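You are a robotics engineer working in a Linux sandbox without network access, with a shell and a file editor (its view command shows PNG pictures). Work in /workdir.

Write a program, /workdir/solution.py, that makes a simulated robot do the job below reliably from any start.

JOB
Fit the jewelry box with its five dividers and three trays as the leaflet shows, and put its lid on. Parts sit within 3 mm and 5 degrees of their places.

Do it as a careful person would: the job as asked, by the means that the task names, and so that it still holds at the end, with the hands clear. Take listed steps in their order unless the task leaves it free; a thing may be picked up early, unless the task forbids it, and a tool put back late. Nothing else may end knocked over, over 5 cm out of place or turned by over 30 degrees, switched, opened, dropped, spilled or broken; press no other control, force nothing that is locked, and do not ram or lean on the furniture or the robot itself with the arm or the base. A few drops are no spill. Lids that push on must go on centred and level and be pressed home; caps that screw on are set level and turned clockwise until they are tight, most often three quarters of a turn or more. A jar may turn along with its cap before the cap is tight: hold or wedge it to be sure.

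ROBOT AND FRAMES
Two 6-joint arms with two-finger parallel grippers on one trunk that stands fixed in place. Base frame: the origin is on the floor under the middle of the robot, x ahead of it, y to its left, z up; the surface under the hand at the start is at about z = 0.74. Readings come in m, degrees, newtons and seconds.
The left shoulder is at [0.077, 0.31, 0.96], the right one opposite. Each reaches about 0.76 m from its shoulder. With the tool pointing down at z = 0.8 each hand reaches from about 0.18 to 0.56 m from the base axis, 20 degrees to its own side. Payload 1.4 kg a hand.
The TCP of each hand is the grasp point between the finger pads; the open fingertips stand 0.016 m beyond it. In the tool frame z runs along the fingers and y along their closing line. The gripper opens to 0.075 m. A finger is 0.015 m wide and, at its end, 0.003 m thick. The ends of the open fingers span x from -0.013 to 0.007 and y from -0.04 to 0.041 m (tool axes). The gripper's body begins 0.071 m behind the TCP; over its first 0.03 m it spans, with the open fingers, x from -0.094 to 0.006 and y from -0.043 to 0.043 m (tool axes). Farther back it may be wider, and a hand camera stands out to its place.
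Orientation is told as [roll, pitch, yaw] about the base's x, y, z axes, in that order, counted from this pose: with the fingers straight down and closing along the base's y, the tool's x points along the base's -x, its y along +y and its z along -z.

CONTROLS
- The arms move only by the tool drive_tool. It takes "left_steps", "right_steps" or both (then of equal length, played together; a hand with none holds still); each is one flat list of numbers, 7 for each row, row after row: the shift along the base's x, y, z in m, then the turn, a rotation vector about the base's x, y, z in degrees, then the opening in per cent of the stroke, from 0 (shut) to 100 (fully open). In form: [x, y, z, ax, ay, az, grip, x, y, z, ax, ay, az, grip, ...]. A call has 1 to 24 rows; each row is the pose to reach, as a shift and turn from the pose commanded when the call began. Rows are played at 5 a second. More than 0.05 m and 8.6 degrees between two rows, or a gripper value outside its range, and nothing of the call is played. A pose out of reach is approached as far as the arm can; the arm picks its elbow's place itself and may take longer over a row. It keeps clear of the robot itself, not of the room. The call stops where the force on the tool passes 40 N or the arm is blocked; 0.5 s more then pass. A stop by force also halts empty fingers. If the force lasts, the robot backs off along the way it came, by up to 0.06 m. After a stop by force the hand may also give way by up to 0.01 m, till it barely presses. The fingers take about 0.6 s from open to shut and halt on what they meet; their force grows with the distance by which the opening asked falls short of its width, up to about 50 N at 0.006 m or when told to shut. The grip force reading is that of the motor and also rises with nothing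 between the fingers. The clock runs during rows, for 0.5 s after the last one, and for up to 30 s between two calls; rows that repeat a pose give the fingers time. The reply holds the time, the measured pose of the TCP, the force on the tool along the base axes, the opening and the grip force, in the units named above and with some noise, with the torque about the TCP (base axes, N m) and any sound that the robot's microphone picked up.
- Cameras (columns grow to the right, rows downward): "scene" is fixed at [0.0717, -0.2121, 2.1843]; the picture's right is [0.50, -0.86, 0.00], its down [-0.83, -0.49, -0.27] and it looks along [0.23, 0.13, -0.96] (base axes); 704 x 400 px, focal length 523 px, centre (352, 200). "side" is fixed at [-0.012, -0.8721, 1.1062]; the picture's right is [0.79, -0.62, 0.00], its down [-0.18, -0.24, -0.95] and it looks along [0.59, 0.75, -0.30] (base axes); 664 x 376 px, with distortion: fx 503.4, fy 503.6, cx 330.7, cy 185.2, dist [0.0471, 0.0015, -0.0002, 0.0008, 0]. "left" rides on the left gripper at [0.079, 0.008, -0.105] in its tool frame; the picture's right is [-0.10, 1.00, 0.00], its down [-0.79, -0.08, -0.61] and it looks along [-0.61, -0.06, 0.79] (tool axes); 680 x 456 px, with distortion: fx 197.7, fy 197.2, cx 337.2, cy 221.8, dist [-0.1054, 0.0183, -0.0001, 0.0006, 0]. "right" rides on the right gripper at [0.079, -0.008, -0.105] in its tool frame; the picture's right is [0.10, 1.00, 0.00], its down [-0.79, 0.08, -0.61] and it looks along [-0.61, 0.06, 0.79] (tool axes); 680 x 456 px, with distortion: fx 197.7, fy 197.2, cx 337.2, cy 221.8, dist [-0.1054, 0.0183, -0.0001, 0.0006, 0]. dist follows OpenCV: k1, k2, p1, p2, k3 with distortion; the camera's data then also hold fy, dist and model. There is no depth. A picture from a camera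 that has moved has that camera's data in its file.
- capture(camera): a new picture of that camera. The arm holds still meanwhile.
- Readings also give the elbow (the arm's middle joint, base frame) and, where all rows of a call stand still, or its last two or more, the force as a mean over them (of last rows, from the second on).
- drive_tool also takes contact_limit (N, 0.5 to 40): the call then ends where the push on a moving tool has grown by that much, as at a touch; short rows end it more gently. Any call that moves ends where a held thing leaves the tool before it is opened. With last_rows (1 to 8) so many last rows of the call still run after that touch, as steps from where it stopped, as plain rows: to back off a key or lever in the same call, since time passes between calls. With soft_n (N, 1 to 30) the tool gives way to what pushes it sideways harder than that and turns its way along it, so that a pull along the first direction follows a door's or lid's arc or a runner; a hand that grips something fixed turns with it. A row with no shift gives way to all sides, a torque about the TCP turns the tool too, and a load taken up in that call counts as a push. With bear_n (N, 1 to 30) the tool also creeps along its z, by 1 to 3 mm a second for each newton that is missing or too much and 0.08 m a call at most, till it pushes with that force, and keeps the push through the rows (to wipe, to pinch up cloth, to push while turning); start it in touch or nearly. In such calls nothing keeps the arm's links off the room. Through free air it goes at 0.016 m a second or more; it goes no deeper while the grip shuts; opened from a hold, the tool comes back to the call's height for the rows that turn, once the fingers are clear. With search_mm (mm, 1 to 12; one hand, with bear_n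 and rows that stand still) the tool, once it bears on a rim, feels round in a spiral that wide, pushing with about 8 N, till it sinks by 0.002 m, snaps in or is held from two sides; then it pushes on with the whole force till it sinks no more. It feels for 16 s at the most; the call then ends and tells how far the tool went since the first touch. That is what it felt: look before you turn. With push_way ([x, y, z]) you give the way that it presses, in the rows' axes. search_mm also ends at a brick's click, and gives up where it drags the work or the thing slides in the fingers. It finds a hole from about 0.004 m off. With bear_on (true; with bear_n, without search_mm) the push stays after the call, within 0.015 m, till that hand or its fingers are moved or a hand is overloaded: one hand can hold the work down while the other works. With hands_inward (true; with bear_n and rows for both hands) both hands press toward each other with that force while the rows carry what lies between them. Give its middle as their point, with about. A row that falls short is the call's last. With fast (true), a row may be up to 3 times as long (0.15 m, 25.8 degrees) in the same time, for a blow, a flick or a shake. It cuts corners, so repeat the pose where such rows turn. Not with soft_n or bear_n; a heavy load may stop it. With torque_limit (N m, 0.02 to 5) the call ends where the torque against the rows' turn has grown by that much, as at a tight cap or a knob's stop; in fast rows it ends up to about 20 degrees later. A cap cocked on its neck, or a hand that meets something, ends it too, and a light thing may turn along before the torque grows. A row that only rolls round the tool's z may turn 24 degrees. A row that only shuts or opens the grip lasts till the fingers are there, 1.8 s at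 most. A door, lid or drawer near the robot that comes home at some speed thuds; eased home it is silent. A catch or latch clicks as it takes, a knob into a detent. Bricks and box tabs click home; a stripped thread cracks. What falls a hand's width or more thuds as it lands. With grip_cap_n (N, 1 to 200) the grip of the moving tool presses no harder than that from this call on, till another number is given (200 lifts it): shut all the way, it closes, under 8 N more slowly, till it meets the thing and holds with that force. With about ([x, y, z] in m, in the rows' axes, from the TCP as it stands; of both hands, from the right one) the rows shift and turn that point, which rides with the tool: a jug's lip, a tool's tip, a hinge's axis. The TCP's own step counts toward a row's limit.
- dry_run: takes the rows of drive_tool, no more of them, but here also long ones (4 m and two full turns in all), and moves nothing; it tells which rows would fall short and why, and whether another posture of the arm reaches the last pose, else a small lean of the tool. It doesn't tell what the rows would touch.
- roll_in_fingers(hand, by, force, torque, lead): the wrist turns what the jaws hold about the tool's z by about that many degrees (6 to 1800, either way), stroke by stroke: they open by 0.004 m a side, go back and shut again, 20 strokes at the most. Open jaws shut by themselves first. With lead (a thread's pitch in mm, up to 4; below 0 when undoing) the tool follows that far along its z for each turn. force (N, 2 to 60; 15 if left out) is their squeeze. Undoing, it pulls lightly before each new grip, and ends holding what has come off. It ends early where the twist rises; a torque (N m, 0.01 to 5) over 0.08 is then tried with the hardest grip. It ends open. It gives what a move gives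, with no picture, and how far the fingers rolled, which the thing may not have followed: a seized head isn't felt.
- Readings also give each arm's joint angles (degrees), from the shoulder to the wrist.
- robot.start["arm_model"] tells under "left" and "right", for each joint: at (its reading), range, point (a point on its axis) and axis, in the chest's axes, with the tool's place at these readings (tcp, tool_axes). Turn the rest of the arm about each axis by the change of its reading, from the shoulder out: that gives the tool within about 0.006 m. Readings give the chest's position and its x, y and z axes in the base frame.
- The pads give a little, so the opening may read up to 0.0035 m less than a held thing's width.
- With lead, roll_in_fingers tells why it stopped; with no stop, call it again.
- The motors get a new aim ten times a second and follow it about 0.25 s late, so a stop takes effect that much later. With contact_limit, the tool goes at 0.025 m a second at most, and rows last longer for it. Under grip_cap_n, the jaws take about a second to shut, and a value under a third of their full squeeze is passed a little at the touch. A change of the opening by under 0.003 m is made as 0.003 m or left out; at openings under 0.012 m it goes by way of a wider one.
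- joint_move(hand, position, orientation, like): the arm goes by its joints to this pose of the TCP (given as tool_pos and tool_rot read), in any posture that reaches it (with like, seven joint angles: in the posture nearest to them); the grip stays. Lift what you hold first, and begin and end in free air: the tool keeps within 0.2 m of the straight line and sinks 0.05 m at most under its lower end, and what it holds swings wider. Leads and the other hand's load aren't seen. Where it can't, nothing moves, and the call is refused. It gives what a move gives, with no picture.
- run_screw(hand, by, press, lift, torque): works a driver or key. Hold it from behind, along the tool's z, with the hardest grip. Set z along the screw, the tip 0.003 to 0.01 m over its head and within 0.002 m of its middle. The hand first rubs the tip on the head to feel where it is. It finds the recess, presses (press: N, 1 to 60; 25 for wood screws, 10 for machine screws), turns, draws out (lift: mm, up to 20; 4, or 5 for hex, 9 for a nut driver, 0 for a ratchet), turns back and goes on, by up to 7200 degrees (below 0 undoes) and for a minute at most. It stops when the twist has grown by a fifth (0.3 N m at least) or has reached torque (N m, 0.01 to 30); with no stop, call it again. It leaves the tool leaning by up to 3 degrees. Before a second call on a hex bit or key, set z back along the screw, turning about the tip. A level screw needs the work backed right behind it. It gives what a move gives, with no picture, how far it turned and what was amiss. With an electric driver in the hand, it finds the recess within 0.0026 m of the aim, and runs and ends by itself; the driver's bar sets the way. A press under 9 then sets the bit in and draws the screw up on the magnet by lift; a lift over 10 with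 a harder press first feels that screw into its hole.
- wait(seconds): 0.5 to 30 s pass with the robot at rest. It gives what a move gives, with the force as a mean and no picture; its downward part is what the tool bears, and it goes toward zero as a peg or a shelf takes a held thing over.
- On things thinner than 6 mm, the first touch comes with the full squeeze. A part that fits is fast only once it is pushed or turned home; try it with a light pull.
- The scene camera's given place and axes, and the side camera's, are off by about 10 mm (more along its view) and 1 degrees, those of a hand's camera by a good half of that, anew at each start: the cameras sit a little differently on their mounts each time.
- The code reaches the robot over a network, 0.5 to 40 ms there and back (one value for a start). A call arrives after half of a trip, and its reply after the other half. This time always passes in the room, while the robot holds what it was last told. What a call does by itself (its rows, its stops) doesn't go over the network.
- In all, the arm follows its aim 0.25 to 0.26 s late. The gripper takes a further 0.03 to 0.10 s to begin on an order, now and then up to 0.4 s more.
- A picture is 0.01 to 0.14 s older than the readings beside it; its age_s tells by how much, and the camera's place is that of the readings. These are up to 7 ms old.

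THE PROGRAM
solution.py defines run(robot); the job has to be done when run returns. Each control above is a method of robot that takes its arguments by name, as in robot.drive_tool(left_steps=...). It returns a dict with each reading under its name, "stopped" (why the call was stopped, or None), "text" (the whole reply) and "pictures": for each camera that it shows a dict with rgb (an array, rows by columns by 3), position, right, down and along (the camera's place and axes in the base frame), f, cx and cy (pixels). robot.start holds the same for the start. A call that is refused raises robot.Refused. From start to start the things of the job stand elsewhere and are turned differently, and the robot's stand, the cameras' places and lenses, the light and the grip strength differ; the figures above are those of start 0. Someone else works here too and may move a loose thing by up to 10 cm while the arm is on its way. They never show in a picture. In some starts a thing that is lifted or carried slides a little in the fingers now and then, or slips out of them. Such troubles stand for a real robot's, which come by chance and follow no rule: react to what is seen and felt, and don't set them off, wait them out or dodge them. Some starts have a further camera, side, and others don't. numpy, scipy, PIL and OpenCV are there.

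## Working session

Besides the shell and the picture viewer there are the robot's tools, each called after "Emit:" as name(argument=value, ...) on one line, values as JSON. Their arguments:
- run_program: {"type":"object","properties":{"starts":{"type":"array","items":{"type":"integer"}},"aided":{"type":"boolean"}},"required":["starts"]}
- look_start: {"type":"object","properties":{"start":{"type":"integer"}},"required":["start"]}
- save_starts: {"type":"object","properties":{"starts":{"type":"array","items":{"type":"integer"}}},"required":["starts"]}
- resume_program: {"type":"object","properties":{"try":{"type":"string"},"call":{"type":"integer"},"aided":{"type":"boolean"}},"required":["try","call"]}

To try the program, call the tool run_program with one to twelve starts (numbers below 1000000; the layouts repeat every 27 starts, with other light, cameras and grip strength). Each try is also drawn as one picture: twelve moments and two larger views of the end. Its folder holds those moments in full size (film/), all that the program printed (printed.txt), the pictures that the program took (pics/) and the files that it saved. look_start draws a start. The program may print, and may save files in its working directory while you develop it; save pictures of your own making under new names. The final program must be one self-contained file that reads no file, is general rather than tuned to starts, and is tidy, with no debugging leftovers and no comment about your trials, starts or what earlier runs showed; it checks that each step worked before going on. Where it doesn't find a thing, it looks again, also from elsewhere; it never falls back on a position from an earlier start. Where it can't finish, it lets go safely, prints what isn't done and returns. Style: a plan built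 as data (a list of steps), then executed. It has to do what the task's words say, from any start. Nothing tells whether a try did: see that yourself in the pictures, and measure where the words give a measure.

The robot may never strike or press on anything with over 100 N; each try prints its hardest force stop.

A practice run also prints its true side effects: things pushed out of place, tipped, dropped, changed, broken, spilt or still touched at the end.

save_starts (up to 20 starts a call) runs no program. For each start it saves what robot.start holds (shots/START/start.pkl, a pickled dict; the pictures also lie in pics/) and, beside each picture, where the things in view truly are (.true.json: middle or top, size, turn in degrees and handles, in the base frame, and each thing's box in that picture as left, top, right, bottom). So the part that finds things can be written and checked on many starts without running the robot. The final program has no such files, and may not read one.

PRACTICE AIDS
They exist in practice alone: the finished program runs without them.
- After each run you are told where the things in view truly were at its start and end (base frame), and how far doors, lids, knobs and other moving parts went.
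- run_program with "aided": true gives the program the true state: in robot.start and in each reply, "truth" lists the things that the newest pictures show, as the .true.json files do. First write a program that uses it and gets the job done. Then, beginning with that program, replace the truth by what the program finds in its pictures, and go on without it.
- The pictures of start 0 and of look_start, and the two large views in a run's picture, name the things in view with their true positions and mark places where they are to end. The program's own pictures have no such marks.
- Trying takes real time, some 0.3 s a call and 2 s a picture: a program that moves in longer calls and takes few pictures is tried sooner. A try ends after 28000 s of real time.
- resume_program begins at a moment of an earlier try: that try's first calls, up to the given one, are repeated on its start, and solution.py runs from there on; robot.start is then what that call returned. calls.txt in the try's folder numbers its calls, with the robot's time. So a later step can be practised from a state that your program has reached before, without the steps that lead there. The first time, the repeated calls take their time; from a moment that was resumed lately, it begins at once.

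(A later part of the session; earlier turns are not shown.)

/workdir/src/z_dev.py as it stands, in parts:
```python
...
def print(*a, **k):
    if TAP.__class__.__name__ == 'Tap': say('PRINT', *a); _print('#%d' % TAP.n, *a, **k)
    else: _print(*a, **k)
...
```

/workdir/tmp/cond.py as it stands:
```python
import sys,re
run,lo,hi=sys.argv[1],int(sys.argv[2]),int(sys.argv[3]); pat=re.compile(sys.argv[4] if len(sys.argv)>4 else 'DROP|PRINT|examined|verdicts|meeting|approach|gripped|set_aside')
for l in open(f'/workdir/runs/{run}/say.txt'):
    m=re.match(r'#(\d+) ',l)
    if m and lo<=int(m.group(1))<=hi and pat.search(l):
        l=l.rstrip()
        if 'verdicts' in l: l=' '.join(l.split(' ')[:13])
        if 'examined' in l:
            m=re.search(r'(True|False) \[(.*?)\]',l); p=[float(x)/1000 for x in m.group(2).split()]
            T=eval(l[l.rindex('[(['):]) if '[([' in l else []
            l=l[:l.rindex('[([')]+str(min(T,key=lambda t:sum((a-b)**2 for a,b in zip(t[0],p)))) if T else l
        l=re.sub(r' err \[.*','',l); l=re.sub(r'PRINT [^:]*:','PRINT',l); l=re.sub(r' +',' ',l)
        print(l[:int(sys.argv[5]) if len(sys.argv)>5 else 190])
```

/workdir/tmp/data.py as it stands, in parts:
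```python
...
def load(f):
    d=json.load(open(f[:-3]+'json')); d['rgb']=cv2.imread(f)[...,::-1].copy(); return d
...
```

Emit:
run_program(starts=[143,144,145,146,147,148,149,150,151,152,153,154], aided=true)

```text
start 143: the program ran to its end; ended at 785 s after 782 calls; force stops 0; side effects: none; picture: runs/037_start143/film.png
truly, at the start (base frame, m): jewelry box middle [0.516, 0.113, 0.771], turned -59.0 degrees; long divider middle [0.599, 0.417, 0.763], turned -84.0 degrees; long divider middle [0.647, 0.422, 0.763], turned -84.0 degrees; short divider middle [0.456, 0.402, 0.763], turned -84.0 degrees; short divider middle [0.504, 0.407, 0.763], turned -84.0 degrees; short divider middle [0.551, 0.412, 0.763], turned -84.0 degrees; red-lined tray middle [0.451, -0.348, 0.758], turned -148.0 degrees; green-lined tray middle [0.625, -0.09, 0.755], turned -93.0 degrees; blue-lined tray middle [0.44, -0.175, 0.758], turned 78.0 degrees; jewelry box lid middle [0.629, -0.291, 0.766], turned 73.0 degrees; tray board middle [0.544, -0.234, 0.744], turned -98.0 degrees
truly, at the end (base frame, m): jewelry box middle [0.389, 0.041, 0.771], turned -89.0 degrees; long divider middle [0.41, 0.041, 0.762], turned -88.0 degrees; long divider middle [0.369, 0.04, 0.762], turned -88.0 degrees; short divider middle [0.391, -0.004, 0.762], turned -179.0 degrees; short divider middle [0.389, 0.041, 0.762], turned -179.0 degrees; short divider middle [0.388, 0.086, 0.762], turned 2.0 degrees; red-lined tray middle [0.388, 0.101, 0.785], turned -89.0 degrees; green-lined tray middle [0.39, 0.04, 0.785], turned -89.0 degrees; blue-lined tray middle [0.39, -0.019, 0.785], turned 91.0 degrees; jewelry box lid middle [0.39, 0.041, 0.814], turned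 91.0 degrees; divider board middle [0.57, 0.414, 0.749], turned -84.0 degrees
#782 done
#782 end t=785 real=1424

start 144: the program ran to its end; ended at 817 s after 822 calls; force stops 0; side effects: none; picture: runs/037_start144/film.png
truly, at the start (base frame, m): jewelry box middle [0.502, 0.008, 0.771], turned -86.0 degrees; long divider middle [0.559, 0.282, 0.763], turned -91.0 degrees; long divider middle [0.607, 0.282, 0.763], turned -91.0 degrees; short divider middle [0.415, 0.284, 0.763], turned -91.0 degrees; short divider middle [0.463, 0.284, 0.763], turned -91.0 degrees; short divider middle [0.511, 0.283, 0.763], turned -91.0 degrees; red-lined tray middle [0.436, -0.478, 0.757], turned 19.0 degrees; green-lined tray middle [0.556, -0.207, 0.758], turned 91.0 degrees; blue-lined tray middle [0.327, -0.122, 0.749], turned 83.0 degrees; jewelry box lid middle [0.65, -0.355, 0.766], turned 165.0 degrees; tray board middle [0.524, -0.335, 0.744], turned -96.0 degrees; divider board middle [0.535, 0.283, 0.749], turned -91.0 degrees
truly, at the end (base frame, m): jewelry box middle [0.41, 0.015, 0.771], turned -102.0 degrees; long divider middle [0.43, 0.011, 0.762], turned 78.0 degrees; long divider middle [0.39, 0.02, 0.762], turned 78.0 degrees; short divider middle [0.401, -0.029, 0.762], turned 168.0 degrees; short divider middle [0.41, 0.015, 0.762], turned 168.0 degrees; short divider middle [0.419, 0.059, 0.762], turned 168.0 degrees; red-lined tray middle [0.422, 0.074, 0.785], turned 78.0 degrees; green-lined tray middle [0.41, 0.015, 0.785], turned 78.0 degrees; blue-lined tray middle [0.398, -0.042, 0.785], turned 78.0 degrees; jewelry box lid middle [0.411, 0.016, 0.814], turned -102.0 degrees; tray board middle [0.524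, -0.335, 0.744], turned -96.0 degrees; divider board middle [0.537, 0.283, 0.749], turned -91.0 degrees
#822 done
#822 end t=817 real=1462

start 145: the program ran to its end; ended at 825 s after 789 calls; force stops 0; side effects: none; picture: runs/037_start145/film.png
truly, at the start (base frame, m): jewelry box middle [0.475, 0.163, 0.771], turned -105.0 degrees; long divider middle [0.541, 0.452, 0.763], turned -88.0 degrees; long divider middle [0.589, 0.454, 0.763], turned -88.0 degrees; short divider middle [0.397, 0.447, 0.763], turned -88.0 degrees; short divider middle [0.445, 0.449, 0.763], turned -88.0 degrees; short divider middle [0.493, 0.45, 0.763], turned -88.0 degrees; red-lined tray middle [0.363, -0.255, 0.758], turned 86.0 degrees; green-lined tray middle [0.311, -0.038, 0.754], turned 23.0 degrees; blue-lined tray middle [0.444, -0.115, 0.758], turned -104.0 degrees; jewelry box lid middle [0.64, -0.212, 0.766], turned -96.0 degrees; tray board middle [0.511, -0.138, 0.744], turned -93.0 degrees; divider board middle [0.517, 0.451, 0.749], turned -88.0 degrees
truly, at the end (base frame, m): jewelry box middle [0.402, 0.124, 0.771], turned -104.0 degrees; long divider middle [0.422, 0.119, 0.762], turned -104.0 degrees; long divider middle [0.382, 0.129, 0.762], turned -104.0 degrees; short divider middle [0.391, 0.08, 0.762], turned 166.0 degrees; short divider middle [0.402, 0.124, 0.762], turned 166.0 degrees; short divider middle [0.413, 0.168, 0.762], turned 166.0 degrees; red-lined tray middle [0.417, 0.182, 0.785], turned 76.0 degrees; green-lined tray middle [0.402, 0.123, 0.785], turned 76.0 degrees; blue-lined tray middle [0.388, 0.065, 0.785], turned -104.0 degrees; jewelry box lid middle [0.403, 0.124, 0.814], turned -104.0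 degrees; divider board middle [0.518, 0.451, 0.749], turned -88.0 degrees
#789 done
#789 end t=825 real=1467

start 146: the program ran to its end; ended at 1450 s after 1364 calls; force stops 0; side effects: none; picture: runs/037_start146/film.png
truly, at the start (base frame, m): jewelry box middle [0.498, 0.061, 0.771], turned -88.0 degrees; long divider middle [0.561, 0.402, 0.763], turned -87.0 degrees; long divider middle [0.609, 0.404, 0.763], turned -87.0 degrees; short divider middle [0.417, 0.395, 0.763], turned -87.0 degrees; short divider middle [0.465, 0.397, 0.763], turned -87.0 degrees; short divider middle [0.513, 0.399, 0.763], turned -87.0 degrees; red-lined tray middle [0.38, -0.322, 0.758], turned 36.0 degrees; green-lined tray middle [0.292, -0.048, 0.749], turned 23.0 degrees; blue-lined tray middle [0.454, -0.219, 0.758], turned -91.0 degrees; jewelry box lid middle [0.616, -0.303, 0.766], turned 92.0 degrees; tray board middle [0.536, -0.22, 0.744], turned -91.0 degrees; divider board middle [0.537, 0.401, 0.749], turned -87.0 degrees
truly, at the end (base frame, m): jewelry box middle [0.402, 0.062, 0.771], turned -80.0 degrees; long divider middle [0.422, 0.065, 0.762], turned 100.0 degrees; long divider middle [0.382, 0.058, 0.762], turned -80.0 degrees; short divider middle [0.41, 0.017, 0.762], turned -170.0 degrees; short divider middle [0.403, 0.062, 0.762], turned -170.0 degrees; short divider middle [0.395, 0.106, 0.762], turned 10.0 degrees; red-lined tray middle [0.393, 0.121, 0.785], turned 100.0 degrees; green-lined tray middle [0.401, 0.061, 0.785], turned -80.0 degrees; blue-lined tray middle [0.411, 0.004, 0.785], turned -80.0 degrees; jewelry box lid middle [0.401, 0.062, 0.814], turned -80.0 degrees; divider board middle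 [0.533, 0.4, 0.749], turned -88.0 degrees
#146 fit the near long divider: the fingers did not get round the long
#387 fit the near long divider: the long does not pass the rim
#640 fit the near long divider: the long does not pass the rim
#1205 put the blue tray on the right: the blue is not where it was
#1364 done
#1364 end t=1450 real=2389

start 147: the program ran to its end; ended at 1643 s after 1458 calls; force stops 0; side effects: jewelry tray green is still touched; picture: runs/037_start147/film.png
truly, at the start (base frame, m): jewelry box middle [0.519, 0.024, 0.771], turned -72.0 degrees; long divider middle [0.567, 0.363, 0.763], turned -92.0 degrees; long divider middle [0.615, 0.362, 0.763], turned -92.0 degrees; short divider middle [0.423, 0.367, 0.763], turned -92.0 degrees; short divider middle [0.471, 0.366, 0.763], turned -92.0 degrees; short divider middle [0.519, 0.365, 0.763], turned -92.0 degrees; red-lined tray middle [0.379, -0.391, 0.758], turned 158.0 degrees; green-lined tray middle [0.298, -0.089, 0.749], turned 178.0 degrees; blue-lined tray middle [0.417, -0.268, 0.758], turned -93.0 degrees; jewelry box lid middle [0.572, -0.256, 0.766], turned 79.0 degrees; tray board middle [0.499, -0.273, 0.744], turned -93.0 degrees; divider board middle [0.543, 0.364, 0.749], turned -92.0 degrees
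truly, at the end (base frame, m): jewelry box middle [0.406, 0.043, 0.771], turned -78.0 degrees; long divider middle [0.386, 0.039, 0.762], turned -78.0 degrees; long divider middle [0.426, 0.048, 0.762], turned -78.0 degrees; short divider middle [0.416, -0.001, 0.762], turned -168.0 degrees; short divider middle [0.407, 0.043, 0.762], turned -168.0 degrees; short divider middle [0.397, 0.087, 0.762], turned -168.0 degrees; red-lined tray middle [0.402, 0.064, 0.785], turned -77.0 degrees; green-lined tray middle [0.407, 0.042, 0.803], turned 103.0 degrees; blue-lined tray middle [0.417, -0.268, 0.758], turned -93.0 degrees; jewelry box lid middle [0.572, -0.256, 0.766], turned 79.0 degrees; tray board middle [0.499, -0.273, 0.744], turned -93.0 degrees; divider board middle [0.544, 0.364, 0.749], turned -92.0 degrees; jewelry box leaflet middle [0.821, 0.031, 0.873], turned -90.0 degrees
#58 fit the far long divider: the fingers did not get round the long
#738 put the green tray in the middle: the green does not go down
#863 put the green tray in the middle: the green does not go down
#1029 put the green tray in the middle: the green does not go down
#1153 put the green tray in the middle: the green does not go down
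#1316 put the green tray in the middle: the green does not go down
#1327 put the green tray in the middle: the left arm stopped: stopped in row 19 (left hand): the held thing left the tool; the commanded pose is now the measured one
#1458 CRASH TimeoutError('dev cap')
#1458 end t=1643 real=2701

start 148: the program ran to its end; ended at 908 s after 876 calls; force stops 0; side effects: none; picture: runs/037_start148/film.png
truly, at the start (base frame, m): jewelry box middle [0.458, -0.024, 0.771], turned -82.0 degrees; long divider middle [0.555, 0.284, 0.763], turned -94.0 degrees; long divider middle [0.603, 0.28, 0.763], turned -94.0 degrees; short divider middle [0.411, 0.294, 0.763], turned -94.0 degrees; short divider middle [0.459, 0.291, 0.763], turned -94.0 degrees; short divider middle [0.507, 0.287, 0.763], turned -94.0 degrees; red-lined tray middle [0.401, -0.435, 0.758], turned -110.0 degrees; green-lined tray middle [0.617, -0.168, 0.758], turned -173.0 degrees; blue-lined tray middle [0.457, -0.336, 0.758], turned 91.0 degrees; jewelry box lid middle [0.673, -0.377, 0.766], turned 0.0 degrees; divider board middle [0.531, 0.286, 0.749], turned -94.0 degrees; tray board middle [0.523, -0.31, 0.744], turned -91.0 degrees
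truly, at the end (base frame, m): jewelry box middle [0.379, -0.004, 0.771], turned -103.0 degrees; long divider middle [0.399, -0.009, 0.762], turned 78.0 degrees; long divider middle [0.359, 0.0, 0.762], turned 77.0 degrees; short divider middle [0.389, 0.04, 0.762], turned 168.0 degrees; short divider middle [0.369, -0.048, 0.762], turned 168.0 degrees; short divider middle [0.379, -0.004, 0.762], turned 168.0 degrees; red-lined tray middle [0.392, 0.054, 0.785], turned -103.0 degrees; green-lined tray middle [0.38, -0.004, 0.785], turned -103.0 degrees; blue-lined tray middle [0.366, -0.062, 0.785], turned 77.0 degrees; jewelry box lid middle [0.379, -0.004, 0.814], turned 78.0 degrees; tray board middle [0.523, -0.31, 0.744], turned -91.0 degrees; divider board middle [0.534, 0.285, 0.749], turned -94.0 degrees
#257 fit the right short divider: the left arm stopped: stopped in row 2 (left hand): the held thing left the tool; the commanded pose is now the measured one
#876 done
#876 end t=908 real=1568

start 149: the program ran to its end; ended at 911 s after 858 calls; force stops 0; side effects: none; picture: runs/037_start149/film.png
truly, at the start (base frame, m): jewelry box middle [0.472, 0.085, 0.771], turned -74.0 degrees; long divider middle [0.545, 0.401, 0.763], turned -96.0 degrees; long divider middle [0.593, 0.396, 0.763], turned -96.0 degrees; short divider middle [0.402, 0.415, 0.763], turned -96.0 degrees; short divider middle [0.45, 0.41, 0.763], turned -96.0 degrees; short divider middle [0.497, 0.405, 0.763], turned -96.0 degrees; red-lined tray middle [0.375, -0.406, 0.756], turned 143.0 degrees; green-lined tray middle [0.376, -0.119, 0.758], turned -139.0 degrees; blue-lined tray middle [0.519, -0.105, 0.758], turned -53.0 degrees;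 jewelry box lid middle [0.64, -0.267, 0.766], turned -4.0 degrees; tray board middle [0.495, -0.229, 0.744], turned -82.0 degrees; divider board middle [0.521, 0.403, 0.749], turned -96.0 degrees
truly, at the end (base frame, m): jewelry box middle [0.368, 0.065, 0.771], turned -79.0 degrees; long divider middle [0.388, 0.069, 0.762], turned 101.0 degrees; long divider middle [0.348, 0.062, 0.762], turned -79.0 degrees; short divider middle [0.377, 0.021, 0.762], turned -169.0 degrees; short divider middle [0.368, 0.066, 0.762], turned -169.0 degrees; short divider middle [0.36, 0.11, 0.762], turned -169.0 degrees; red-lined tray middle [0.358, 0.124, 0.785], turned -79.0 degrees; green-lined tray middle [0.369, 0.066, 0.785], turned -79.0 degrees; blue-lined tray middle [0.38, 0.007, 0.785], turned -79.0 degrees; jewelry box lid middle [0.368, 0.066, 0.814], turned 101.0 degrees; divider board middle [0.522, 0.403, 0.749], turned -96.0 degrees; tray board middle [0.495, -0.229, 0.744], turned -82.0 degrees
#761 put the lid on: the right arm stopped: stopped in row 4 (right hand): the held thing left the tool; the commanded pose is now the measured one
#858 done
#858 end t=911 real=1584

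start 150: the program ran to its end; ended at 900 s after 894 calls; force stops 0; side effects: none; picture: runs/037_start150/film.png
truly, at the start (base frame, m): jewelry box middle [0.559, 0.089, 0.771], turned -70.0 degrees; long divider middle [0.593, 0.418, 0.763], turned -83.0 degrees; long divider middle [0.641, 0.424, 0.763], turned -83.0 degrees; short divider middle [0.45, 0.401, 0.763], turned -83.0 degrees; short divider middle [0.498, 0.407, 0.763], turned -83.0 degrees; short divider middle [0.545, 0.413, 0.763], turned -83.0 degrees; red-lined tray middle [0.419, -0.368, 0.756], turned -83.0 degrees; green-lined tray middle [0.499, -0.093, 0.758], turned 75.0 degrees; blue-lined tray middle [0.491, -0.274, 0.758], turned -112.0 degrees; jewelry box lid middle [0.682, -0.246, 0.766], turned 176.0 degrees; divider board middle [0.569, 0.416, 0.749], turned -83.0 degrees; tray board middle [0.568, -0.233, 0.744], turned -98.0 degrees
truly, at the end (base frame, m): jewelry box middle [0.374, 0.067, 0.771], turned -79.0 degrees; long divider middle [0.394, 0.07, 0.762], turned -79.0 degrees; long divider middle [0.353, 0.063, 0.762], turned -79.0 degrees; short divider middle [0.382, 0.022, 0.762], turned -169.0 degrees; short divider middle [0.374, 0.067, 0.762], turned -169.0 degrees; short divider middle [0.365, 0.11, 0.762], turned -169.0 degrees; red-lined tray middle [0.362, 0.125, 0.785], turned 101.0 degrees; green-lined tray middle [0.373, 0.067, 0.785], turned 101.0 degrees; blue-lined tray middle [0.385, 0.008, 0.785], turned -79.0 degrees; jewelry box lid middle [0.374, 0.067, 0.814], turned -79.0 degrees; divider board middle [0.566, 0.415, 0.749], turned -83.0 degrees
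#894 done
#894 end t=900 real=1554

start 151: the program ran to its end; ended at 870 s after 819 calls; force stops 0; side effects: none; picture: runs/037_start151/film.png
truly, at the start (base frame, m): jewelry box middle [0.519, -0.004, 0.771], turned -123.0 degrees; long divider middle [0.539, 0.312, 0.763], turned -85.0 degrees; long divider middle [0.587, 0.316, 0.763], turned -85.0 degrees; short divider middle [0.396, 0.3, 0.763], turned -85.0 degrees; short divider middle [0.444, 0.304, 0.763], turned -85.0 degrees; short divider middle [0.491, 0.308, 0.763], turned -85.0 degrees; red-lined tray middle [0.49, -0.434, 0.758], turned -62.0 degrees; green-lined tray middle [0.294, -0.125, 0.749], turned -5.0 degrees; blue-lined tray middle [0.497, -0.231, 0.758], turned 154.0 degrees; jewelry box lid middle [0.682, -0.36, 0.766], turned -168.0 degrees; divider board middle [0.515, 0.31, 0.749], turned -85.0 degrees; tray board middle [0.538, -0.337, 0.744], turned -89.0 degrees
truly, at the end (base frame, m): jewelry box middle [0.384, 0.04, 0.771], turned -104.0 degrees; long divider middle [0.404, 0.035, 0.762], turned 76.0 degrees; long divider middle [0.364, 0.045, 0.762], turned 76.0 degrees; short divider middle [0.374, -0.004, 0.762], turned 166.0 degrees; short divider middle [0.385, 0.04, 0.762], turned 166.0 degrees; short divider middle [0.395, 0.084, 0.762], turned 166.0 degrees; red-lined tray middle [0.399, 0.097, 0.785], turned 76.0 degrees; green-lined tray middle [0.384, 0.041, 0.785], turned -104.0 degrees; blue-lined tray middle [0.37, -0.019, 0.785], turned -104.0 degrees; jewelry box lid middle [0.385, 0.04, 0.814], turned -104.0 degrees; divider board middle [0.518, 0.31, 0.749], turned -85.0 degrees; tray board middle [0.538, -0.337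, 0.744], turned -89.0 degrees
#819 done
#819 end t=870 real=1550

start 152: the program ran to its end; ended at 897 s after 844 calls; force stops 0; side effects: none; picture: runs/037_start152/film.png
truly, at the start (base frame, m): jewelry box middle [0.521, 0.017, 0.771], turned -87.0 degrees; long divider middle [0.546, 0.3, 0.763], turned -93.0 degrees; long divider middle [0.594, 0.298, 0.763], turned -93.0 degrees; short divider middle [0.402, 0.307, 0.763], turned -93.0 degrees; short divider middle [0.45, 0.305, 0.763], turned -93.0 degrees; short divider middle [0.498, 0.303, 0.763], turned -93.0 degrees; red-lined tray middle [0.489, -0.344, 0.758], turned 141.0 degrees; green-lined tray middle [0.369, -0.094, 0.749], turned 161.0 degrees; blue-lined tray middle [0.535, -0.555, 0.749], turned 91.0 degrees; jewelry box lid middle [0.68, -0.387, 0.766], turned -119.0 degrees; divider board middle [0.522, 0.302, 0.749], turned -93.0 degrees; tray board middle [0.53, -0.325, 0.744], turned -90.0 degrees
truly, at the end (base frame, m): jewelry box middle [0.401, 0.021, 0.771], turned -90.0 degrees; long divider middle [0.422, 0.021, 0.762], turned 90.0 degrees; long divider middle [0.381, 0.021, 0.762], turned -90.0 degrees; short divider middle [0.402, -0.024, 0.762], turned 180.0 degrees; short divider middle [0.402, 0.021, 0.762], turned 179.0 degrees; short divider middle [0.402, 0.066, 0.762], turned 179.0 degrees; red-lined tray middle [0.403, 0.08, 0.785], turned -90.0 degrees; green-lined tray middle [0.401, 0.022, 0.785], turned 89.0 degrees; blue-lined tray middle [0.402, -0.038, 0.785], turned -90.0 degrees; jewelry box lid middle [0.401, 0.021, 0.814], turned -90.0 degrees; tray board middle [0.53, -0.325, 0.744], turned -90.0 degrees; divider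 board middle [0.522, 0.302, 0.749], turned -93.0 degrees
#689 put the blue tray on the right: the blue is not where it was
#844 done
#844 end t=896 real=1521

start 153: the program ran to its end; ended at 920 s after 889 calls; force stops 0; side effects: none; picture: runs/037_start153/film.png
truly, at the start (base frame, m): jewelry box middle [0.445, 0.078, 0.771], turned -67.0 degrees; long divider middle [0.562, 0.388, 0.763], turned -92.0 degrees; long divider middle [0.61, 0.387, 0.763], turned -92.0 degrees; short divider middle [0.418, 0.392, 0.763], turned -92.0 degrees; short divider middle [0.466, 0.391, 0.763], turned -92.0 degrees; short divider middle [0.514, 0.389, 0.763], turned -92.0 degrees; red-lined tray middle [0.408, -0.301, 0.758], turned 71.0 degrees; green-lined tray middle [0.418, -0.099, 0.757], turned 100.0 degrees; blue-lined tray middle [0.441, -0.423, 0.754], turned 110.0 degrees; jewelry box lid middle [0.658, -0.308, 0.766], turned -73.0 degrees; tray board middle [0.52, -0.236, 0.744], turned -84.0 degrees; divider board middle [0.538, 0.389, 0.749], turned -92.0 degrees
truly, at the end (base frame, m): jewelry box middle [0.382, 0.051, 0.771], turned -76.0 degrees; long divider middle [0.402, 0.055, 0.762], turned -76.0 degrees; long divider middle [0.362, 0.046, 0.762], turned -76.0 degrees; short divider middle [0.393, 0.007, 0.762], turned -167.0 degrees; short divider middle [0.382, 0.05, 0.762], turned -167.0 degrees; short divider middle [0.372, 0.095, 0.762], turned -166.0 degrees; red-lined tray middle [0.369, 0.108, 0.785], turned 103.0 degrees; green-lined tray middle [0.381, 0.05, 0.785], turned 104.0 degrees; blue-lined tray middle [0.395, -0.007, 0.785], turned -76.0 degrees; jewelry box lid middle [0.382, 0.051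, 0.814], turned -76.0 degrees; divider board middle [0.539, 0.389, 0.749], turned -92.0 degrees; tray board middle [0.52, -0.236, 0.744], turned -84.0 degrees
#136 fit the near long divider: the fingers did not get round the long
#889 done
#889 end t=920 real=1689

start 154: the program ran to its end; ended at 836 s after 792 calls; force stops 0; side effects: none; picture: runs/037_start154/film.png
truly, at the start (base frame, m): jewelry box middle [0.518, -0.023, 0.771], turned -117.0 degrees; long divider middle [0.543, 0.306, 0.763], turned -85.0 degrees; long divider middle [0.59, 0.31, 0.763], turned -85.0 degrees; short divider middle [0.399, 0.295, 0.763], turned -85.0 degrees; short divider middle [0.447, 0.298, 0.763], turned -85.0 degrees; short divider middle [0.495, 0.302, 0.763], turned -85.0 degrees; red-lined tray middle [0.415, -0.443, 0.758], turned 27.0 degrees; green-lined tray middle [0.295, -0.189, 0.754], turned 51.0 degrees; blue-lined tray middle [0.413, -0.327, 0.758], turned -94.0 degrees; jewelry box lid middle [0.575, -0.338, 0.766], turned -94.0 degrees; tray board middle [0.495, -0.333, 0.744], turned -94.0 degrees; divider board middle [0.519, 0.304, 0.749], turned -85.0 degrees
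truly, at the end (base frame, m): jewelry box middle [0.405, -0.002, 0.771], turned -102.0 degrees; long divider middle [0.425, -0.006, 0.762], turned 78.0 degrees; long divider middle [0.385, 0.002, 0.762], turned 78.0 degrees; short divider middle [0.396, -0.046, 0.762], turned 168.0 degrees; short divider middle [0.405, -0.002, 0.762], turned 168.0 degrees; short divider middle [0.414, 0.042, 0.762], turned 168.0 degrees; red-lined tray middle [0.417, 0.055, 0.785], turned 78.0 degrees; green-lined tray middle [0.405, -0.002, 0.785], turned 78.0 degrees; blue-lined tray middle [0.393, -0.059, 0.785], turned -102.0 degrees; jewelry box lid middle [0.405, -0.002, 0.814], turned -102.0 degrees; tray board middle [0.495, -0.333, 0.744], turned -94.0 degrees; divider board middle [0.519, 0.304, 0.749], turned -85.0 degrees
#792 done
#792 end t=836 real=1443
```

```bash
cd /workdir; python tmp/cond.py 037_start147 500 745 'put_in|truth|PRINT|approach|gripped|set_aside|watch|look|!!' 200 | head -90
```

```text
#514 watch L:short 0.86/39/s0 R:box 0.94/485/s0 L:box 0.94/439/s0 R:short?- rel [ 0.2 0.4 0.2 -0.1 0.1 0. ] ERR [-0.8 -0.5 -0. ]
#520 watch R:box 0.96/563/s0 L:box 0.94/463/s1 L:short 1.00/67/s0 R:short?- rel [ 0.2 0.4 0.1 -0.1 0.1 -0.1] ERR [-0.9 -0.5 -0.1]
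#520 truth [('long ', 0.4, -20.6, 22.0, 0), ('long ', 0.6, 20.4, 22.0, 0), ('short', 45.1, -0.2, 22.0, 0), ('short', 0.0, 0.0, 22.0, 0), ('short', -43.9, 0.9, 22.0, 0)]
#520 ==== put_in ('red', -59.5, 0, 0, (3, 0)) t=531 real=993
#520 approach red right pitch 15 roll 0 w 6.0 cost 0.2 [ 380.2 -385.3 745. ] 158
#523 look R:red 0.80/373/s20>0.80/374/s8 R:blue 0.99/340/s5
#525 look R:red 0.97/463/s1 R:blue 0.99/482/s0
#528 look R:red 0.96/463/s2 R:blue 0.99/479/s0
#539 look R:red 0.95/415/s1 R:blue 1.00/427/s0
#540 gripped w 4.8 miss [-0.2 0.4 0.4 0.1 -0.1 -0.1]
#544 look R:red 0.95/391/s0
#547 look L:box 0.91/448/s4
#552 watch R:red 0.90/399/s0 L:box 0.85/359/s1 R:box 0.78/127/s18 L:red?0.30/188/s9 rel [-16.6 3.2 48.3 1.1 -4. -0.9] ERR [-43.7 -0.5 1.3]
#561 watch R:red 0.84/396/s0 L:box 0.88/335/s0 L:red?0.31/175/s6 R:box 0.74/152/s6 rel [-1.2 -1.3 34.5 -0.2 -0.5 0.4] ERR [-44.1 -0. 0.5]
#566 watch R:red 0.77/331/s0 L:box 0.88/302/s0 R:box 0.72/158/s5>0.72/157/s3 L:red?0.42/118/s0 rel [-0. -1.3 26.5 -0.4 -0.4 0.2] ERR [-45.1 -0.5 0.5]
#574 watch R:red 0.79/391/s0 L:box 0.86/359/s0 R:box 0.78/193/s1 L:red?0.18/109/s0 rel [ 3.2 0.1 20. -0.3 -0.3 -0.1] ERR [-45.2 -0.4 -0. ]
#591 watch R:red 0.93/372/s1 L:box 0.84/365/s0 R:box 0.82/241/s3 L:red?0.08/37/s0 rel [ 0.8 0.6 0.1 -0.2 -0.2 -0.1] ERR [-45.6 -0.4 0.1]
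#597 watch R:red 0.93/449/s1 L:box 0.82/400/s0 R:box 0.72/267/s1>0.72/267/s1 L:red?0.11/84/s0 rel [ 0.9 0.8 0.3 -0. -0.3 0.1] ERR [-45.5 -0.2 0.3]
#597 truth [('long ', 0.4, -20.6, 22.0, 0), ('long ', 0.6, 20.4, 22.0, 0), ('short', 45.1, -0.2, 22.0, 0), ('short', 0.0, 0.0, 22.0, 0), ('short', -43.9, 0.9, 22.0, 0), ('red-l', -13.1, 1.0, 45.0, 0)]
#597 ==== put_in ('green', -0.3, 0, 0, (3, 2)) t=614 real=1167
#597 approach green left pitch 5 roll 0 w 6.0 cost 0.1 [300.8 -84.7 745.4] 177
#602 look L:green 0.89/519/s3
#605 look L:green 0.94/455/s1
#616 look L:green 0.97/414/s0
#617 gripped w 4.8 miss [ 0.1 -0.6 0.3 0.4 0.1 0. ]
#621 look L:green 0.99/389/s0
#624 look R:box 0.88/166/s8
#628 watch L:green 0.85/401/s0 R:box 0.95/316/s12 L:box 0.85/195/s1 R:green 0.92/25/s0 rel [-2.9 -3. 45.7 0.4 1.4 1.1] ERR [-0.1 0.4 -0.3]
#638 watch L:green 0.86/375/s0 R:box 0.94/315/s0 L:box 0.92/224/s0 R:green 0.90/44/s0 rel [ 2.3 -0.2 32.8 -0.1 -0. -0.3] ERR [-0.9 0.5 -0.2]
#645 watch L:green 0.87/402/s0 R:box 0.94/317/s0 L:box 0.95/250/s1 R:green 0.76/73/s1 rel [ 2.4 -0.3 29.2 0. 0.1 0.3] ERR [-0.8 0.4 0.2]
#654 watch L:green 0.86/369/s0 R:box 0.96/323/s0 L:box 0.98/274/s0 R:green 0.92/60/s1 rel [ 2.6 -0.1 19.2 0.2 -0. 0.3] ERR [-0.8 -0.5 0.2]
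#664 watch L:green 0.91/344/s0 R:box 0.95/325/s0 L:box 0.95/269/s4 R:green 0.90/76/s1 rel [ 2.4 0.6 17.8 0.5 -0.2 -0. ] ERR [-0.1 0. -0.2]
#673 watch L:green 0.89/344/s0 R:box 0.96/322/s0 L:box 0.97/276/s1 R:green 0.90/83/s1 rel [ 2. 0.6 17.7 0.2 0.2 0.1] ERR [-0.5 0.1 -0.3]
#682 watch L:green 0.86/380/s0 R:box 0.95/324/s0 L:box 0.97/274/s3 R:green 0.91/78/s1 rel [ 1.8 0.5 18.2 0.3 -0.1 0.1] ERR [ 0.3 -0.3 0.2]
#692 watch L:green 0.86/344/s1 R:box 0.95/325/s0 L:box 0.96/269/s1 R:green 0.91/79/s1 rel [ 1.4 0.4 18. 0.2 0. 0.1] ERR [-0.1 -0.4 -0. ]
#705 watch L:green 0.86/389/s0 R:box 0.96/325/s0 L:box 0.96/273/s1 R:green 0.94/58/s0 rel [ 0.8 0.5 18.4 0. 0.1 0.1] ERR [ 0.3 -0.5 0.4]
#712 watch L:green 0.89/385/s1 R:box 0.96/326/s0 L:box 0.96/269/s3 R:green 0.94/71/s1 rel [ 0.8 0.3 18.2 0.2 0.1 -0.2] ERR [ 0.3 -0.7 0.2]
#727 watch L:green 0.84/390/s0 R:box 0.96/326/s0 L:box 0.97/275/s1 R:green 0.90/81/s1 rel [ 2.5 -0.4 18. 0.2 -0.1 -0.1] ERR [ 0. -1. -0.]
#736 watch L:green 0.89/378/s0 R:box 0.95/325/s0 L:box 0.95/270/s2 R:green 0.89/78/s1 rel [ 2.8 -0.1 18. 0.4 -0.1 -0. ] ERR [ 0.3 -0.7 -0. ]
#738 PRINT the green does not go down
#743 ==== put_in ('green', -0.3, 0, 0, (3, 2)) t=786 real=1490
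#745 look L:green 0.94/400/s2
```

```bash
cd /workdir; python - <<'E'
import pickle,numpy as np
L=pickle.load(open('/workdir/runs/037_start147/log.pkl','rb'))
last=None
for i,(n,k,x) in enumerate(L,1):
    t=x.get('truth'); t=t['things'] if isinstance(t,dict) else t or []
    b=[(y['centre'],y['yaw']) for y in t if y['name']=='jewelry box']
    if b and (last is None or np.linalg.norm(np.subtract(b[0][0],last))>0.0025): print(i,n,x.get('time_s'),b); last=b[0][0]
E
ls runs/037_start147/pics | sed -n 1,400p | tr '\n' ' ' | cut -c1-1500; python tmp/cond.py 037_start147 736 1460 'put_in|PRINT|survey|set_aside' 220
```

```text
1 drive_tool 4.5 [([0.519, 0.024, 0.771], -72.0)]
37 drive_tool 79.7 [([0.405, 0.041, 0.772], -77.0)]
000_left.json 000_left.png 000_right.json 000_right.png 000_scene.json 000_scene.png 000_side.json 000_side.png 002_scene.json 002_scene.png 006_left.json 006_left.png 008_left.json 008_left.png 016_right.json 016_right.png 018_right.json 018_right.png 026_left.json 026_left.png 030_left.json 030_left.png 042_left.json 042_left.png 050_left.json 050_left.png 054_left.json 054_left.png 057_left.json 057_left.png 069_left.json 069_left.png 073_scene.json 073_scene.png 077_left.json 077_left.png 080_left.json 080_left.png 092_left.json 092_left.png 098_left.json 098_left.png 1000_left.json 1000_left.png 1001_right.json 1001_right.png 1008_left.json 1008_left.png 1009_right.json 1009_right.png 1023_left.json 1023_left.png 1024_right.json 1024_right.png 102_right.json 102_right.png 1032_left.json 1032_left.png 1033_right.json 1033_right.png 1046_left.json 1046_left.png 1047_right.json 1047_right.png 1053_left.json 1053_left.png 1054_right.json 1054_right.png 105_left.json 105_left.png 1067_left.json 1067_left.png 1068_right.json 1068_right.png 106_right.json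 106_right.png 1078_left.json 1078_left.png 1079_right.json 1079_right.png 1086_scene.json 1086_scene.png 1088_left.json 1088_left.png 1091_right.json 1091_right.png 1095_left.json 1095_left.png 1096_right.json 1096_right.png 1105_left.json 1105_left.png 1106_right.json 1106_right.png 1112_left.json 1112_left.png 1113_right.json 1113_right.png 1120_left.json 1120_left.png 1121_right.json 1121_right.png 1132_left.json 1132_left.
#738 PRINT the green does not go down
#743 survey box(410,49,-78) rack(549,375,-92) board(505,-270,87) blue(422,-268,86) lid(580,-255,79)
#743 ==== put_in ('green', -0.3, 0, 0, (3, 2)) t=786 real=1490
#863 PRINT the green does not go down
#868 survey box(410,50,-78) rack(549,376,-92) board(505,-270,87) blue(422,-268,86) lid(580,-255,79)
#868 ==== put_in ('green', -0.3, 0, 0, (3, 2)) t=942 real=1746
#868 set_aside green
#1029 PRINT the green does not go down
#1034 survey box(410,50,-78) rack(549,377,-92) board(505,-270,87) blue(422,-268,86) lid(580,-255,79)
#1034 ==== put_in ('green', -0.3, 0, 0, (3, 2)) t=1130 real=1998
#1153 PRINT the green does not go down
#1158 survey box(410,50,-78) rack(550,377,-92) board(505,-270,87) blue(422,-268,86) lid(580,-255,79)
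#1158 ==== put_in ('green', -0.3, 0, 0, (3, 2)) t=1275 real=2207
#1158 set_aside green
#1316 PRINT the green does not go down
#1321 survey box(411,50,-78) rack(550,377,-92) board(505,-270,87) blue(422,-268,86) lid(580,-255,79)
#1321 ==== put_in ('green', -0.3, 0, 0, (3, 2)) t=1456 real=2468
#1327 PRINT the left arm stopped: stopped in row 19 (left hand): the held thing left the tool; the commanded pose is now the measured one
#1343 survey box(412,52,-77) rack(549,375,-91) board(505,-270,87) green(371,361,175) blue(422,-268,86) lid(580,-255,79)
#1343 ==== put_in ('green', -0.3, 0, 0, (3, 2)) t=1523 real=2541
#1458 PRINT CRASH TimeoutError('dev cap')
#1458 PRINT end t=1643 real=2701
```

```bash
cd /workdir; cat src/c_vision.py
```

```text
# ---------------------------------------------------------------- what is known

class Frame:
    """A pose, given in that of a parent frame or in the base frame."""

    def __init__(self, local=np.eye(4), parent=None):
        self.local, self.parent = local, parent

    @property
    def T(self):
        return self.parent.T @ self.local if self.parent else self.local

    def chain(self):
        return [self] + (self.parent.chain() if self.parent else [])


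class Belief:
    """The joint uncertainty of frames, each about its own axes."""

    def __init__(self):
        self.slots, self.P = {}, np.zeros((0, 0))

    def reset(self, frame, sigma):
        if frame not in self.slots:
            self.slots[frame] = slice(len(self.P), len(self.P) + 6)
            self.P = np.pad(self.P, (0, 6))
        self.P[self.slots[frame]] = self.P[:, self.slots[frame]] = 0
        self.loosen(frame, sigma)

    def put(self, frame, T, parent, sigma):
        frame.local, frame.parent = inv(parent.T) @ T if parent else T, parent
        self.reset(frame, sigma)

    def loosen(self, frame, sigma, about=None):
        """Add doubt about the frame's own axes, or about those of another pose."""
        root = np.diag(sigma) if about is None else carry_over(inv(frame.T) @ about) * sigma
        self.P[self.slots[frame], self.slots[frame]] += root @ root.T

    def lever(self, frame, seen_from):
        """How the errors of all frames move one frame as seen from another."""
        A = np.zeros((6, len(self.P)))
        for sign, chain in ((1, frame.chain()), (-1, seen_from.chain())):
            for link in filter(self.slots.get, chain):
                A[:, self.slots[link]] += sign * carry_over(inv(frame.T) @ link.T)
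        return A

    def doubt(self, frame, seen_from):
        A = self.lever(frame, seen_from)
        return A @ self.P @ A.T + np.diag(spread(0.2, 0.2, 0.2, 0.15, 0.15, 0.15) ** 2)

    def learn(self, frame, seen_from, seen, information):
        """Take in the best estimate of one frame's pose in another, and the information behind it."""
        A, S = self.lever(frame, seen_from), self.doubt(frame, seen_from)
        own, before = A @ self.P @ A.T + 1e-12 * np.eye(6), inv(seen_from.T) @ frame.T
        goal = before @ as_pose(own @ np.linalg.solve(S, as_step(inv(before) @ seen)))
        for _ in range(3):
            rest = as_step(inv(frame.T) @ seen_from.T @ goal)
            change = self.P @ A.T @ np.linalg.solve(own, rest)
            for link, slot in self.slots.items():
                link.local = link.local @ as_pose(change[slot])
        self.P -= self.P @ A.T @ np.linalg.solve(information @ S + np.eye(6), information) @ A @ self.P
        self.P = (self.P + self.P.T) / 2


# ---------------------------------------------------------------- pictures

FEATURES = np.array([[1 / 3, 1 / 3, 1 / 3], [1, 0, -1], [-0.5, 1, -0.5]], np.float32)
FEATURE_WEIGHTS = np.array([1, 1.3, 1.3], np.float32)
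DARK = 0.004
HIGHLIGHTS = 0.35   # how much the cameras compress bright tones
RANDOM = np.random.default_rng(0)


def sample(image, pixels, mode=cv2.INTER_LINEAR):
    pixels = np.ascontiguousarray(pixels, np.float32)
    return cv2.remap(image, pixels, None, mode, borderMode=cv2.BORDER_REPLICATE)


class View:
    """A picture with its lens, the frame of its camera and the pixels that no gripper covers."""

    def __init__(self, picture, camera):
        self.camera, self.height, self.width = camera, *picture["rgb"].shape[:2]
        self.intruders = []     # (shape, frame) of the other hand
        self.white = None       # the table's colour
        self.focal = np.array([picture["f"], picture.get("fy", picture["f"])])
        self.centre = np.array([picture["cx"], picture["cy"]]) - 0.5
        self.dist = picture.get("dist", np.zeros(5))
        light = (picture["rgb"].astype(np.float32) / 255) ** 2.2
        self.features = np.log(cv2.GaussianBlur(light, (0, 0), 0.6) + DARK) @ FEATURES.T
        self.light = cv2.GaussianBlur(light / (1 - HIGHLIGHTS * light), (0, 0), 0.6)
        self.free = np.zeros((self.height, self.width), np.uint8)
        self.free[4:-4, 4:-4] = 1
        smooth = cv2.GaussianBlur(self.features * FEATURE_WEIGHTS, (0, 0), 1.0)
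        slopes = np.dstack([cv2.Sobel(smooth, cv2.CV_32F, *d) / 8 for d in ((1, 0), (0, 1))])
        self.slopes = slopes / (np.linalg.norm(slopes, axis=2, keepdims=True) + 0.08)

    def pixels(self, points):
        """Where points of the camera's frame show."""
        depth = np.maximum(points[..., 2], 1e-3)
        x, y = points[..., 0] / depth, points[..., 1] / depth
        k1, k2, p1, p2, k3 = self.dist
        r = np.minimum(x * x + y * y, 9)
        gain = 1 + r * (k1 + r * (k2 + r * k3))
        bent = [x * gain + 2 * p1 * x * y + p2 * (r + 2 * x * x), y * gain + p1 * (r + 2 * y * y) + 2 * p2 * x * y]
        return np.stack(bent, -1) * self.focal + self.centre

    def shows(self, pixels):
        column, row = np.moveaxis(np.clip(np.rint(pixels), 0, [self.width - 1, self.height - 1]).astype(int), -1, 0)
        return self.free[row, column] > 0

    def cover(self, shape, M):
        """Mark the pixels behind a shape whose pose in the camera's frame is M."""
        mask = np.zeros_like(self.free)
        for lo, hi in zip(shape.lo, shape.hi):
            points = apply(M, np.array(list(itertools.product(*np.linspace(lo, hi, 4).T))))
            pixels = self.pixels(points[points[:, 2] > 0.01])
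            if len(pixels) > 2:
                cv2.fillConvexPoly(mask, cv2.convexHull(np.rint(pixels).astype(np.int32)), 1)
        self.free[cv2.dilate(mask, np.ones((5, 5))) > 0] = 0

    def motion(self, M, points):
        """The pixels of a body's points, and how they move with the six freedoms of its pose M."""
        pixels = self.pixels(apply(M, points))
        slide = np.stack([self.pixels(apply(M, points + 1e-5 * axis)) - pixels for axis in np.eye(3)], -1) / 1e-5
        return pixels, np.concatenate([slide, np.cross(points[:, None], slide)], -1)


@dataclass
class Edges:
    """Edge samples of a body, with the step of colour that is expected along each one's way across."""
    points: np.ndarray
    along: np.ndarray
    across: np.ndarray
    contrast: np.ndarray
    plainness: np.ndarray   # how surely each one shows; faint ones vanish in shadows

    def pick(self, which):
        return Edges(*(part[which] for part in vars(self).values()))

    def project(self, view, M):
        pixels, motion = view.motion(M, self.points)
        along, across = (np.einsum("nij,nj->ni", motion[..., :3], way) for way in (self.along, self.across))
        normals = unit(along[:, ::-1] * [-1, 1])
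        return pixels, normals * np.sign((normals * across).sum(1))[:, None], motion


def visible_edges(view, camera, shape, T, bodies):
    """The edges of a shape that stand clear in a view of the bodies, a list of (shape, pose), from a camera pose."""
    eye, points = camera[:3, 3], apply(T, shape.points)
    sight = unit(points - eye)
    keep = view.shows(view.pixels(apply(inv(camera), points))) & (sight @ camera[:3, 2] > 0.35)
    keep &= abs((sight * (shape.along @ T[:3, :3].T)).sum(1)) < 0.96
    keep = np.flatnonzero(keep)
    sight, distance = sight[keep], np.linalg.norm(points[keep] - eye, axis=1)
    across = unit(np.cross(sight, shape.along[keep] @ T[:3, :3].T))
    rays = (sight + np.multiply.outer([-2.2, -0.02, 0.02, 2.2], across) / view.focal[0]).reshape(-1, 3)
    reach = np.where(rays[:, 2] < -1e-3, (TABLE - 1e-3 - eye[2]) / np.minimum(rays[:, 2], -1e-3), np.inf)
    paint, upright = np.zeros((2, len(rays)), int)
    for body, pose_of_body in bodies:
        hit = body.cast(pose_of_body, eye, rays)
        nearer = hit[0] < reach
        reach[nearer], paint[nearer], upright[nearer] = (part[nearer] for part in hit)
    reach, paint, colour = reach.reshape(4, -1), paint.reshape(4, -1), COLOURS[paint, upright].reshape(4, -1, 3)
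    contrast = (colour[2] - colour[1]) * FEATURE_WEIGHTS
    clear = (abs(reach[1:3].min(0) - distance) < 1.5 * MM) & (paint != PAINT["robot"]).all(0)
    clear &= np.linalg.norm(contrast, axis=1) > 0.5
    clear &= np.linalg.norm(colour[[0, 3]] - colour[[1, 2]], axis=2).max(0) < 0.5
    overhead = points[keep] + np.multiply.outer([0.008, 0.02, 0.032], UP)[:, None]
    for body, pose_of_body in bodies:
        if body is not shape:   # a crease shows by the light from above, so not under a roof
            clear &= (paint[1] != paint[2]) | (body.depth(apply(inv(pose_of_body), overhead)).max((0, 2)) < -2 * MM)
    across = across @ T[:3, :3]
    plainness = np.minimum((contrast ** 2).sum(1) / 4, 1)
    return Edges(shape.rounded(keep, across), shape.along[keep], across, unit(contrast), plainness).pick(clear)


def guesses(view, edges, M, doubt, count=4):
    """A few unlike poses around M at which the picture's slopes agree with the edges."""
    edges = edges.pick(RANDOM.permutation(len(edges.points))[:130])
    pixels, normals, motion = edges.project(view, M)
    pattern = (normals[:, :, None] * edges.contrast[:, None]).reshape(-1, 6).astype(np.float32)
    root = np.linalg.cholesky(doubt)
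    motion = motion.reshape(-1, 6) @ root
    sizes, ways = np.linalg.svd(motion / len(pixels) ** 0.5, full_matrices=False)[1:]
    slopes = (view.slopes * view.free[..., None]).reshape(-1, 6)
    trials = RANDOM.normal(0, 1.3, (int(np.clip(60 * np.prod(np.maximum(sizes / 1.3, 1)), 200, 12000)), 6))
    for blur in (2.5, 1.5, 0.8, 0):
        spots = np.rint(pixels + (trials @ ways @ motion.T).reshape(len(trials), -1, 2)).astype(int)
        index = spots[..., 1].clip(0, view.height - 1) * view.width + spots[..., 0].clip(0, view.width - 1)
        scores = np.einsum("tnc,nc->t", slopes[index], pattern) / len(pixels) - 0.004 * (trials ** 2).sum(1)
        best, trials = [], trials[np.argsort(-scores)]
        while len(trials) and len(best) < (24 if blur else count):
            best.append(trials[0])
            trials = trials[np.linalg.norm((trials - trials[0]) * sizes, axis=1) > 2.5]
        noise = RANDOM.normal(0, 1, (60, len(best), 6)) * np.minimum(0.6 * blur / (sizes + 1e-9), 0.7)
        trials = np.concatenate([best, (best + noise).reshape(-1, 6)])
    return [M @ as_pose(root @ ways.T @ trial) for trial in best]


def edge_offsets(view, edges, pixels, normals, reach):
    """For each sample the distance along its normal to the likeliest edge, and a weight for it."""
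    steps = np.arange(-reach - 1, reach + 1.1, 0.5)
    line = pixels[:, None] + steps[:, None] * normals[:, None]
    aside = (normals[:, ::-1] * [-0.8, 0.8])[:, None]
    light = sum(sample(view.light, line + k * aside, cv2.INTER_CUBIC) for k in (-1, 0, 1)).clip(0) / 3 + DARK
    mix = ((edges.contrast * FEATURE_WEIGHTS) @ FEATURES)[:, None]
    strength = ((np.log(light[:, 2:]) - np.log(light[:, :-2])) * mix).sum(2)[:, 1:-1]
    light = light ** 0.78    # a blurred step is most nearly even in this measure
    slope = ((light[:, 2:] - light[:, :-2]) / light.mean(1, keepdims=True) * mix).sum(2)
    before, here, after, steps = slope[:, :-2], slope[:, 1:-1], slope[:, 2:], steps[2:-2]
    peaks = (here >= before) & (here > after) & (strength > 0.06)
    score = peaks * np.sqrt(abs(strength)) * np.exp(-0.5 * (steps / (0.6 * reach)) ** 2)
    at = np.arange(len(pixels)), score.argmax(1)
    bend = np.minimum(before[at] - 2 * here[at] + after[at], -1e-9)
    offsets = steps[at[1]] + np.clip(0.25 * (before[at] - after[at]) / bend, -0.5, 0.5)
    return offsets, peaks[at] * np.minimum(strength[at] / 0.25, 1) * view.shows(pixels)


def adjust(M, expected, doubt, rows, misses, weights):
    """One step of least squares on a pose; gives the pose and the information in the measurements."""
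    information, prior = rows.T @ (rows * weights[:, None]), np.linalg.inv(doubt)
    pull = rows.T @ (weights * misses) - prior @ as_step(inv(expected) @ M)
    return M @ as_pose(np.linalg.solve(information + prior, pull)), information


@dataclass
class Fit:
    M: np.ndarray
    information: np.ndarray
    agreement: float
    surprise: float
    extent: int   # how many edge samples it rests on

    def merit(self):
        return self.agreement - 0.004 * self.surprise

    def evidence(self):
        """How much it speaks for its pose, against one that shows other edges."""
        return self.extent * (self.merit() - 0.67)


def refine(view, edges, M, expected, doubt):
    for reach in (3.5, 3, 2.5, 2, 2, 1.5, 1.5):
        pixels, normals, motion = edges.project(view, M)
        offsets, weights = edge_offsets(view, edges, pixels, normals, reach)
        rows = np.einsum("ni,nij->nj", normals, motion)
        weights = weights / (1 + (offsets / (0.33 * reach)) ** 2) / max(1, len(offsets) / 100)
        M, information = adjust(M, expected, doubt, rows, offsets, weights)
    away = as_step(inv(expected) @ M)
    found = (weights > 0) & (abs(offsets) < 0.8)
    # Glare can make dark wood lighter than its background; its hue stays.
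    offsets, weights = edge_offsets(view, replace(edges, contrast=edges.contrast * [-1, 1, 1]), pixels, normals, 1.5)
    found |= (weights > 0.7) & (abs(offsets) < 0.8) & (abs(edges.contrast[:, 0]) < 0.7)
    shown = max(edges.plainness @ view.shows(pixels), 0.7 * edges.plainness.sum())
    return Fit(M, information, edges.plainness @ found / shown, away @ np.linalg.solve(doubt, away), len(found))


def fit_edges(view, edges, expected, doubt, around=None):
    """The best fit of edges to a view, sought in the whole range of doubt or closer around a pose."""
    starts = guesses(view, edges, expected, doubt) if around is None else [around] + guesses(view, edges, around, doubt / 9)
    return max((refine(view, edges, M, expected, doubt) for M in starts), key=Fit.merit)


def finger_edges(width):
    points, along, across = [], [], []
    for (corners, outward), side in itertools.product(FINGER_OUTLINE, (-1, 1)):
        corners = (np.array(corners) * MM + [0, width / 2, 0]) * [1, side, 1]
        for a, b in zip(corners, corners[1:]):
            count = max(1, int(np.linalg.norm(b - a) / (2.5 * MM)))
            points += [a + (b - a) * (k + 0.5) / count for k in range(count)]
            along += [unit(b - a)] * count
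            across += [np.multiply(outward, [1, side, 1])] * count
    return Edges(*map(np.array, (points, along, across, [(1.0, 0, 0)] * len(points))), np.ones(len(points)))


def camera_pose(picture):
    axes = np.array([picture["right"], picture["down"], picture["along"]], float).T
    return pose(picture["position"], Rotation.from_matrix(axes).as_matrix())


def camera_mount(picture, told, width):
    """The told pose of a hand's camera in its tool frame, corrected by where the open fingers show."""
    root = carry_over(told) * spread(5, 5, 5, 0.2, 0.2, 0.2)
    fit = fit_edges(View(picture, None), finger_edges(width), inv(told), root @ root.T)
    return inv(fit.M), fit.agreement
```

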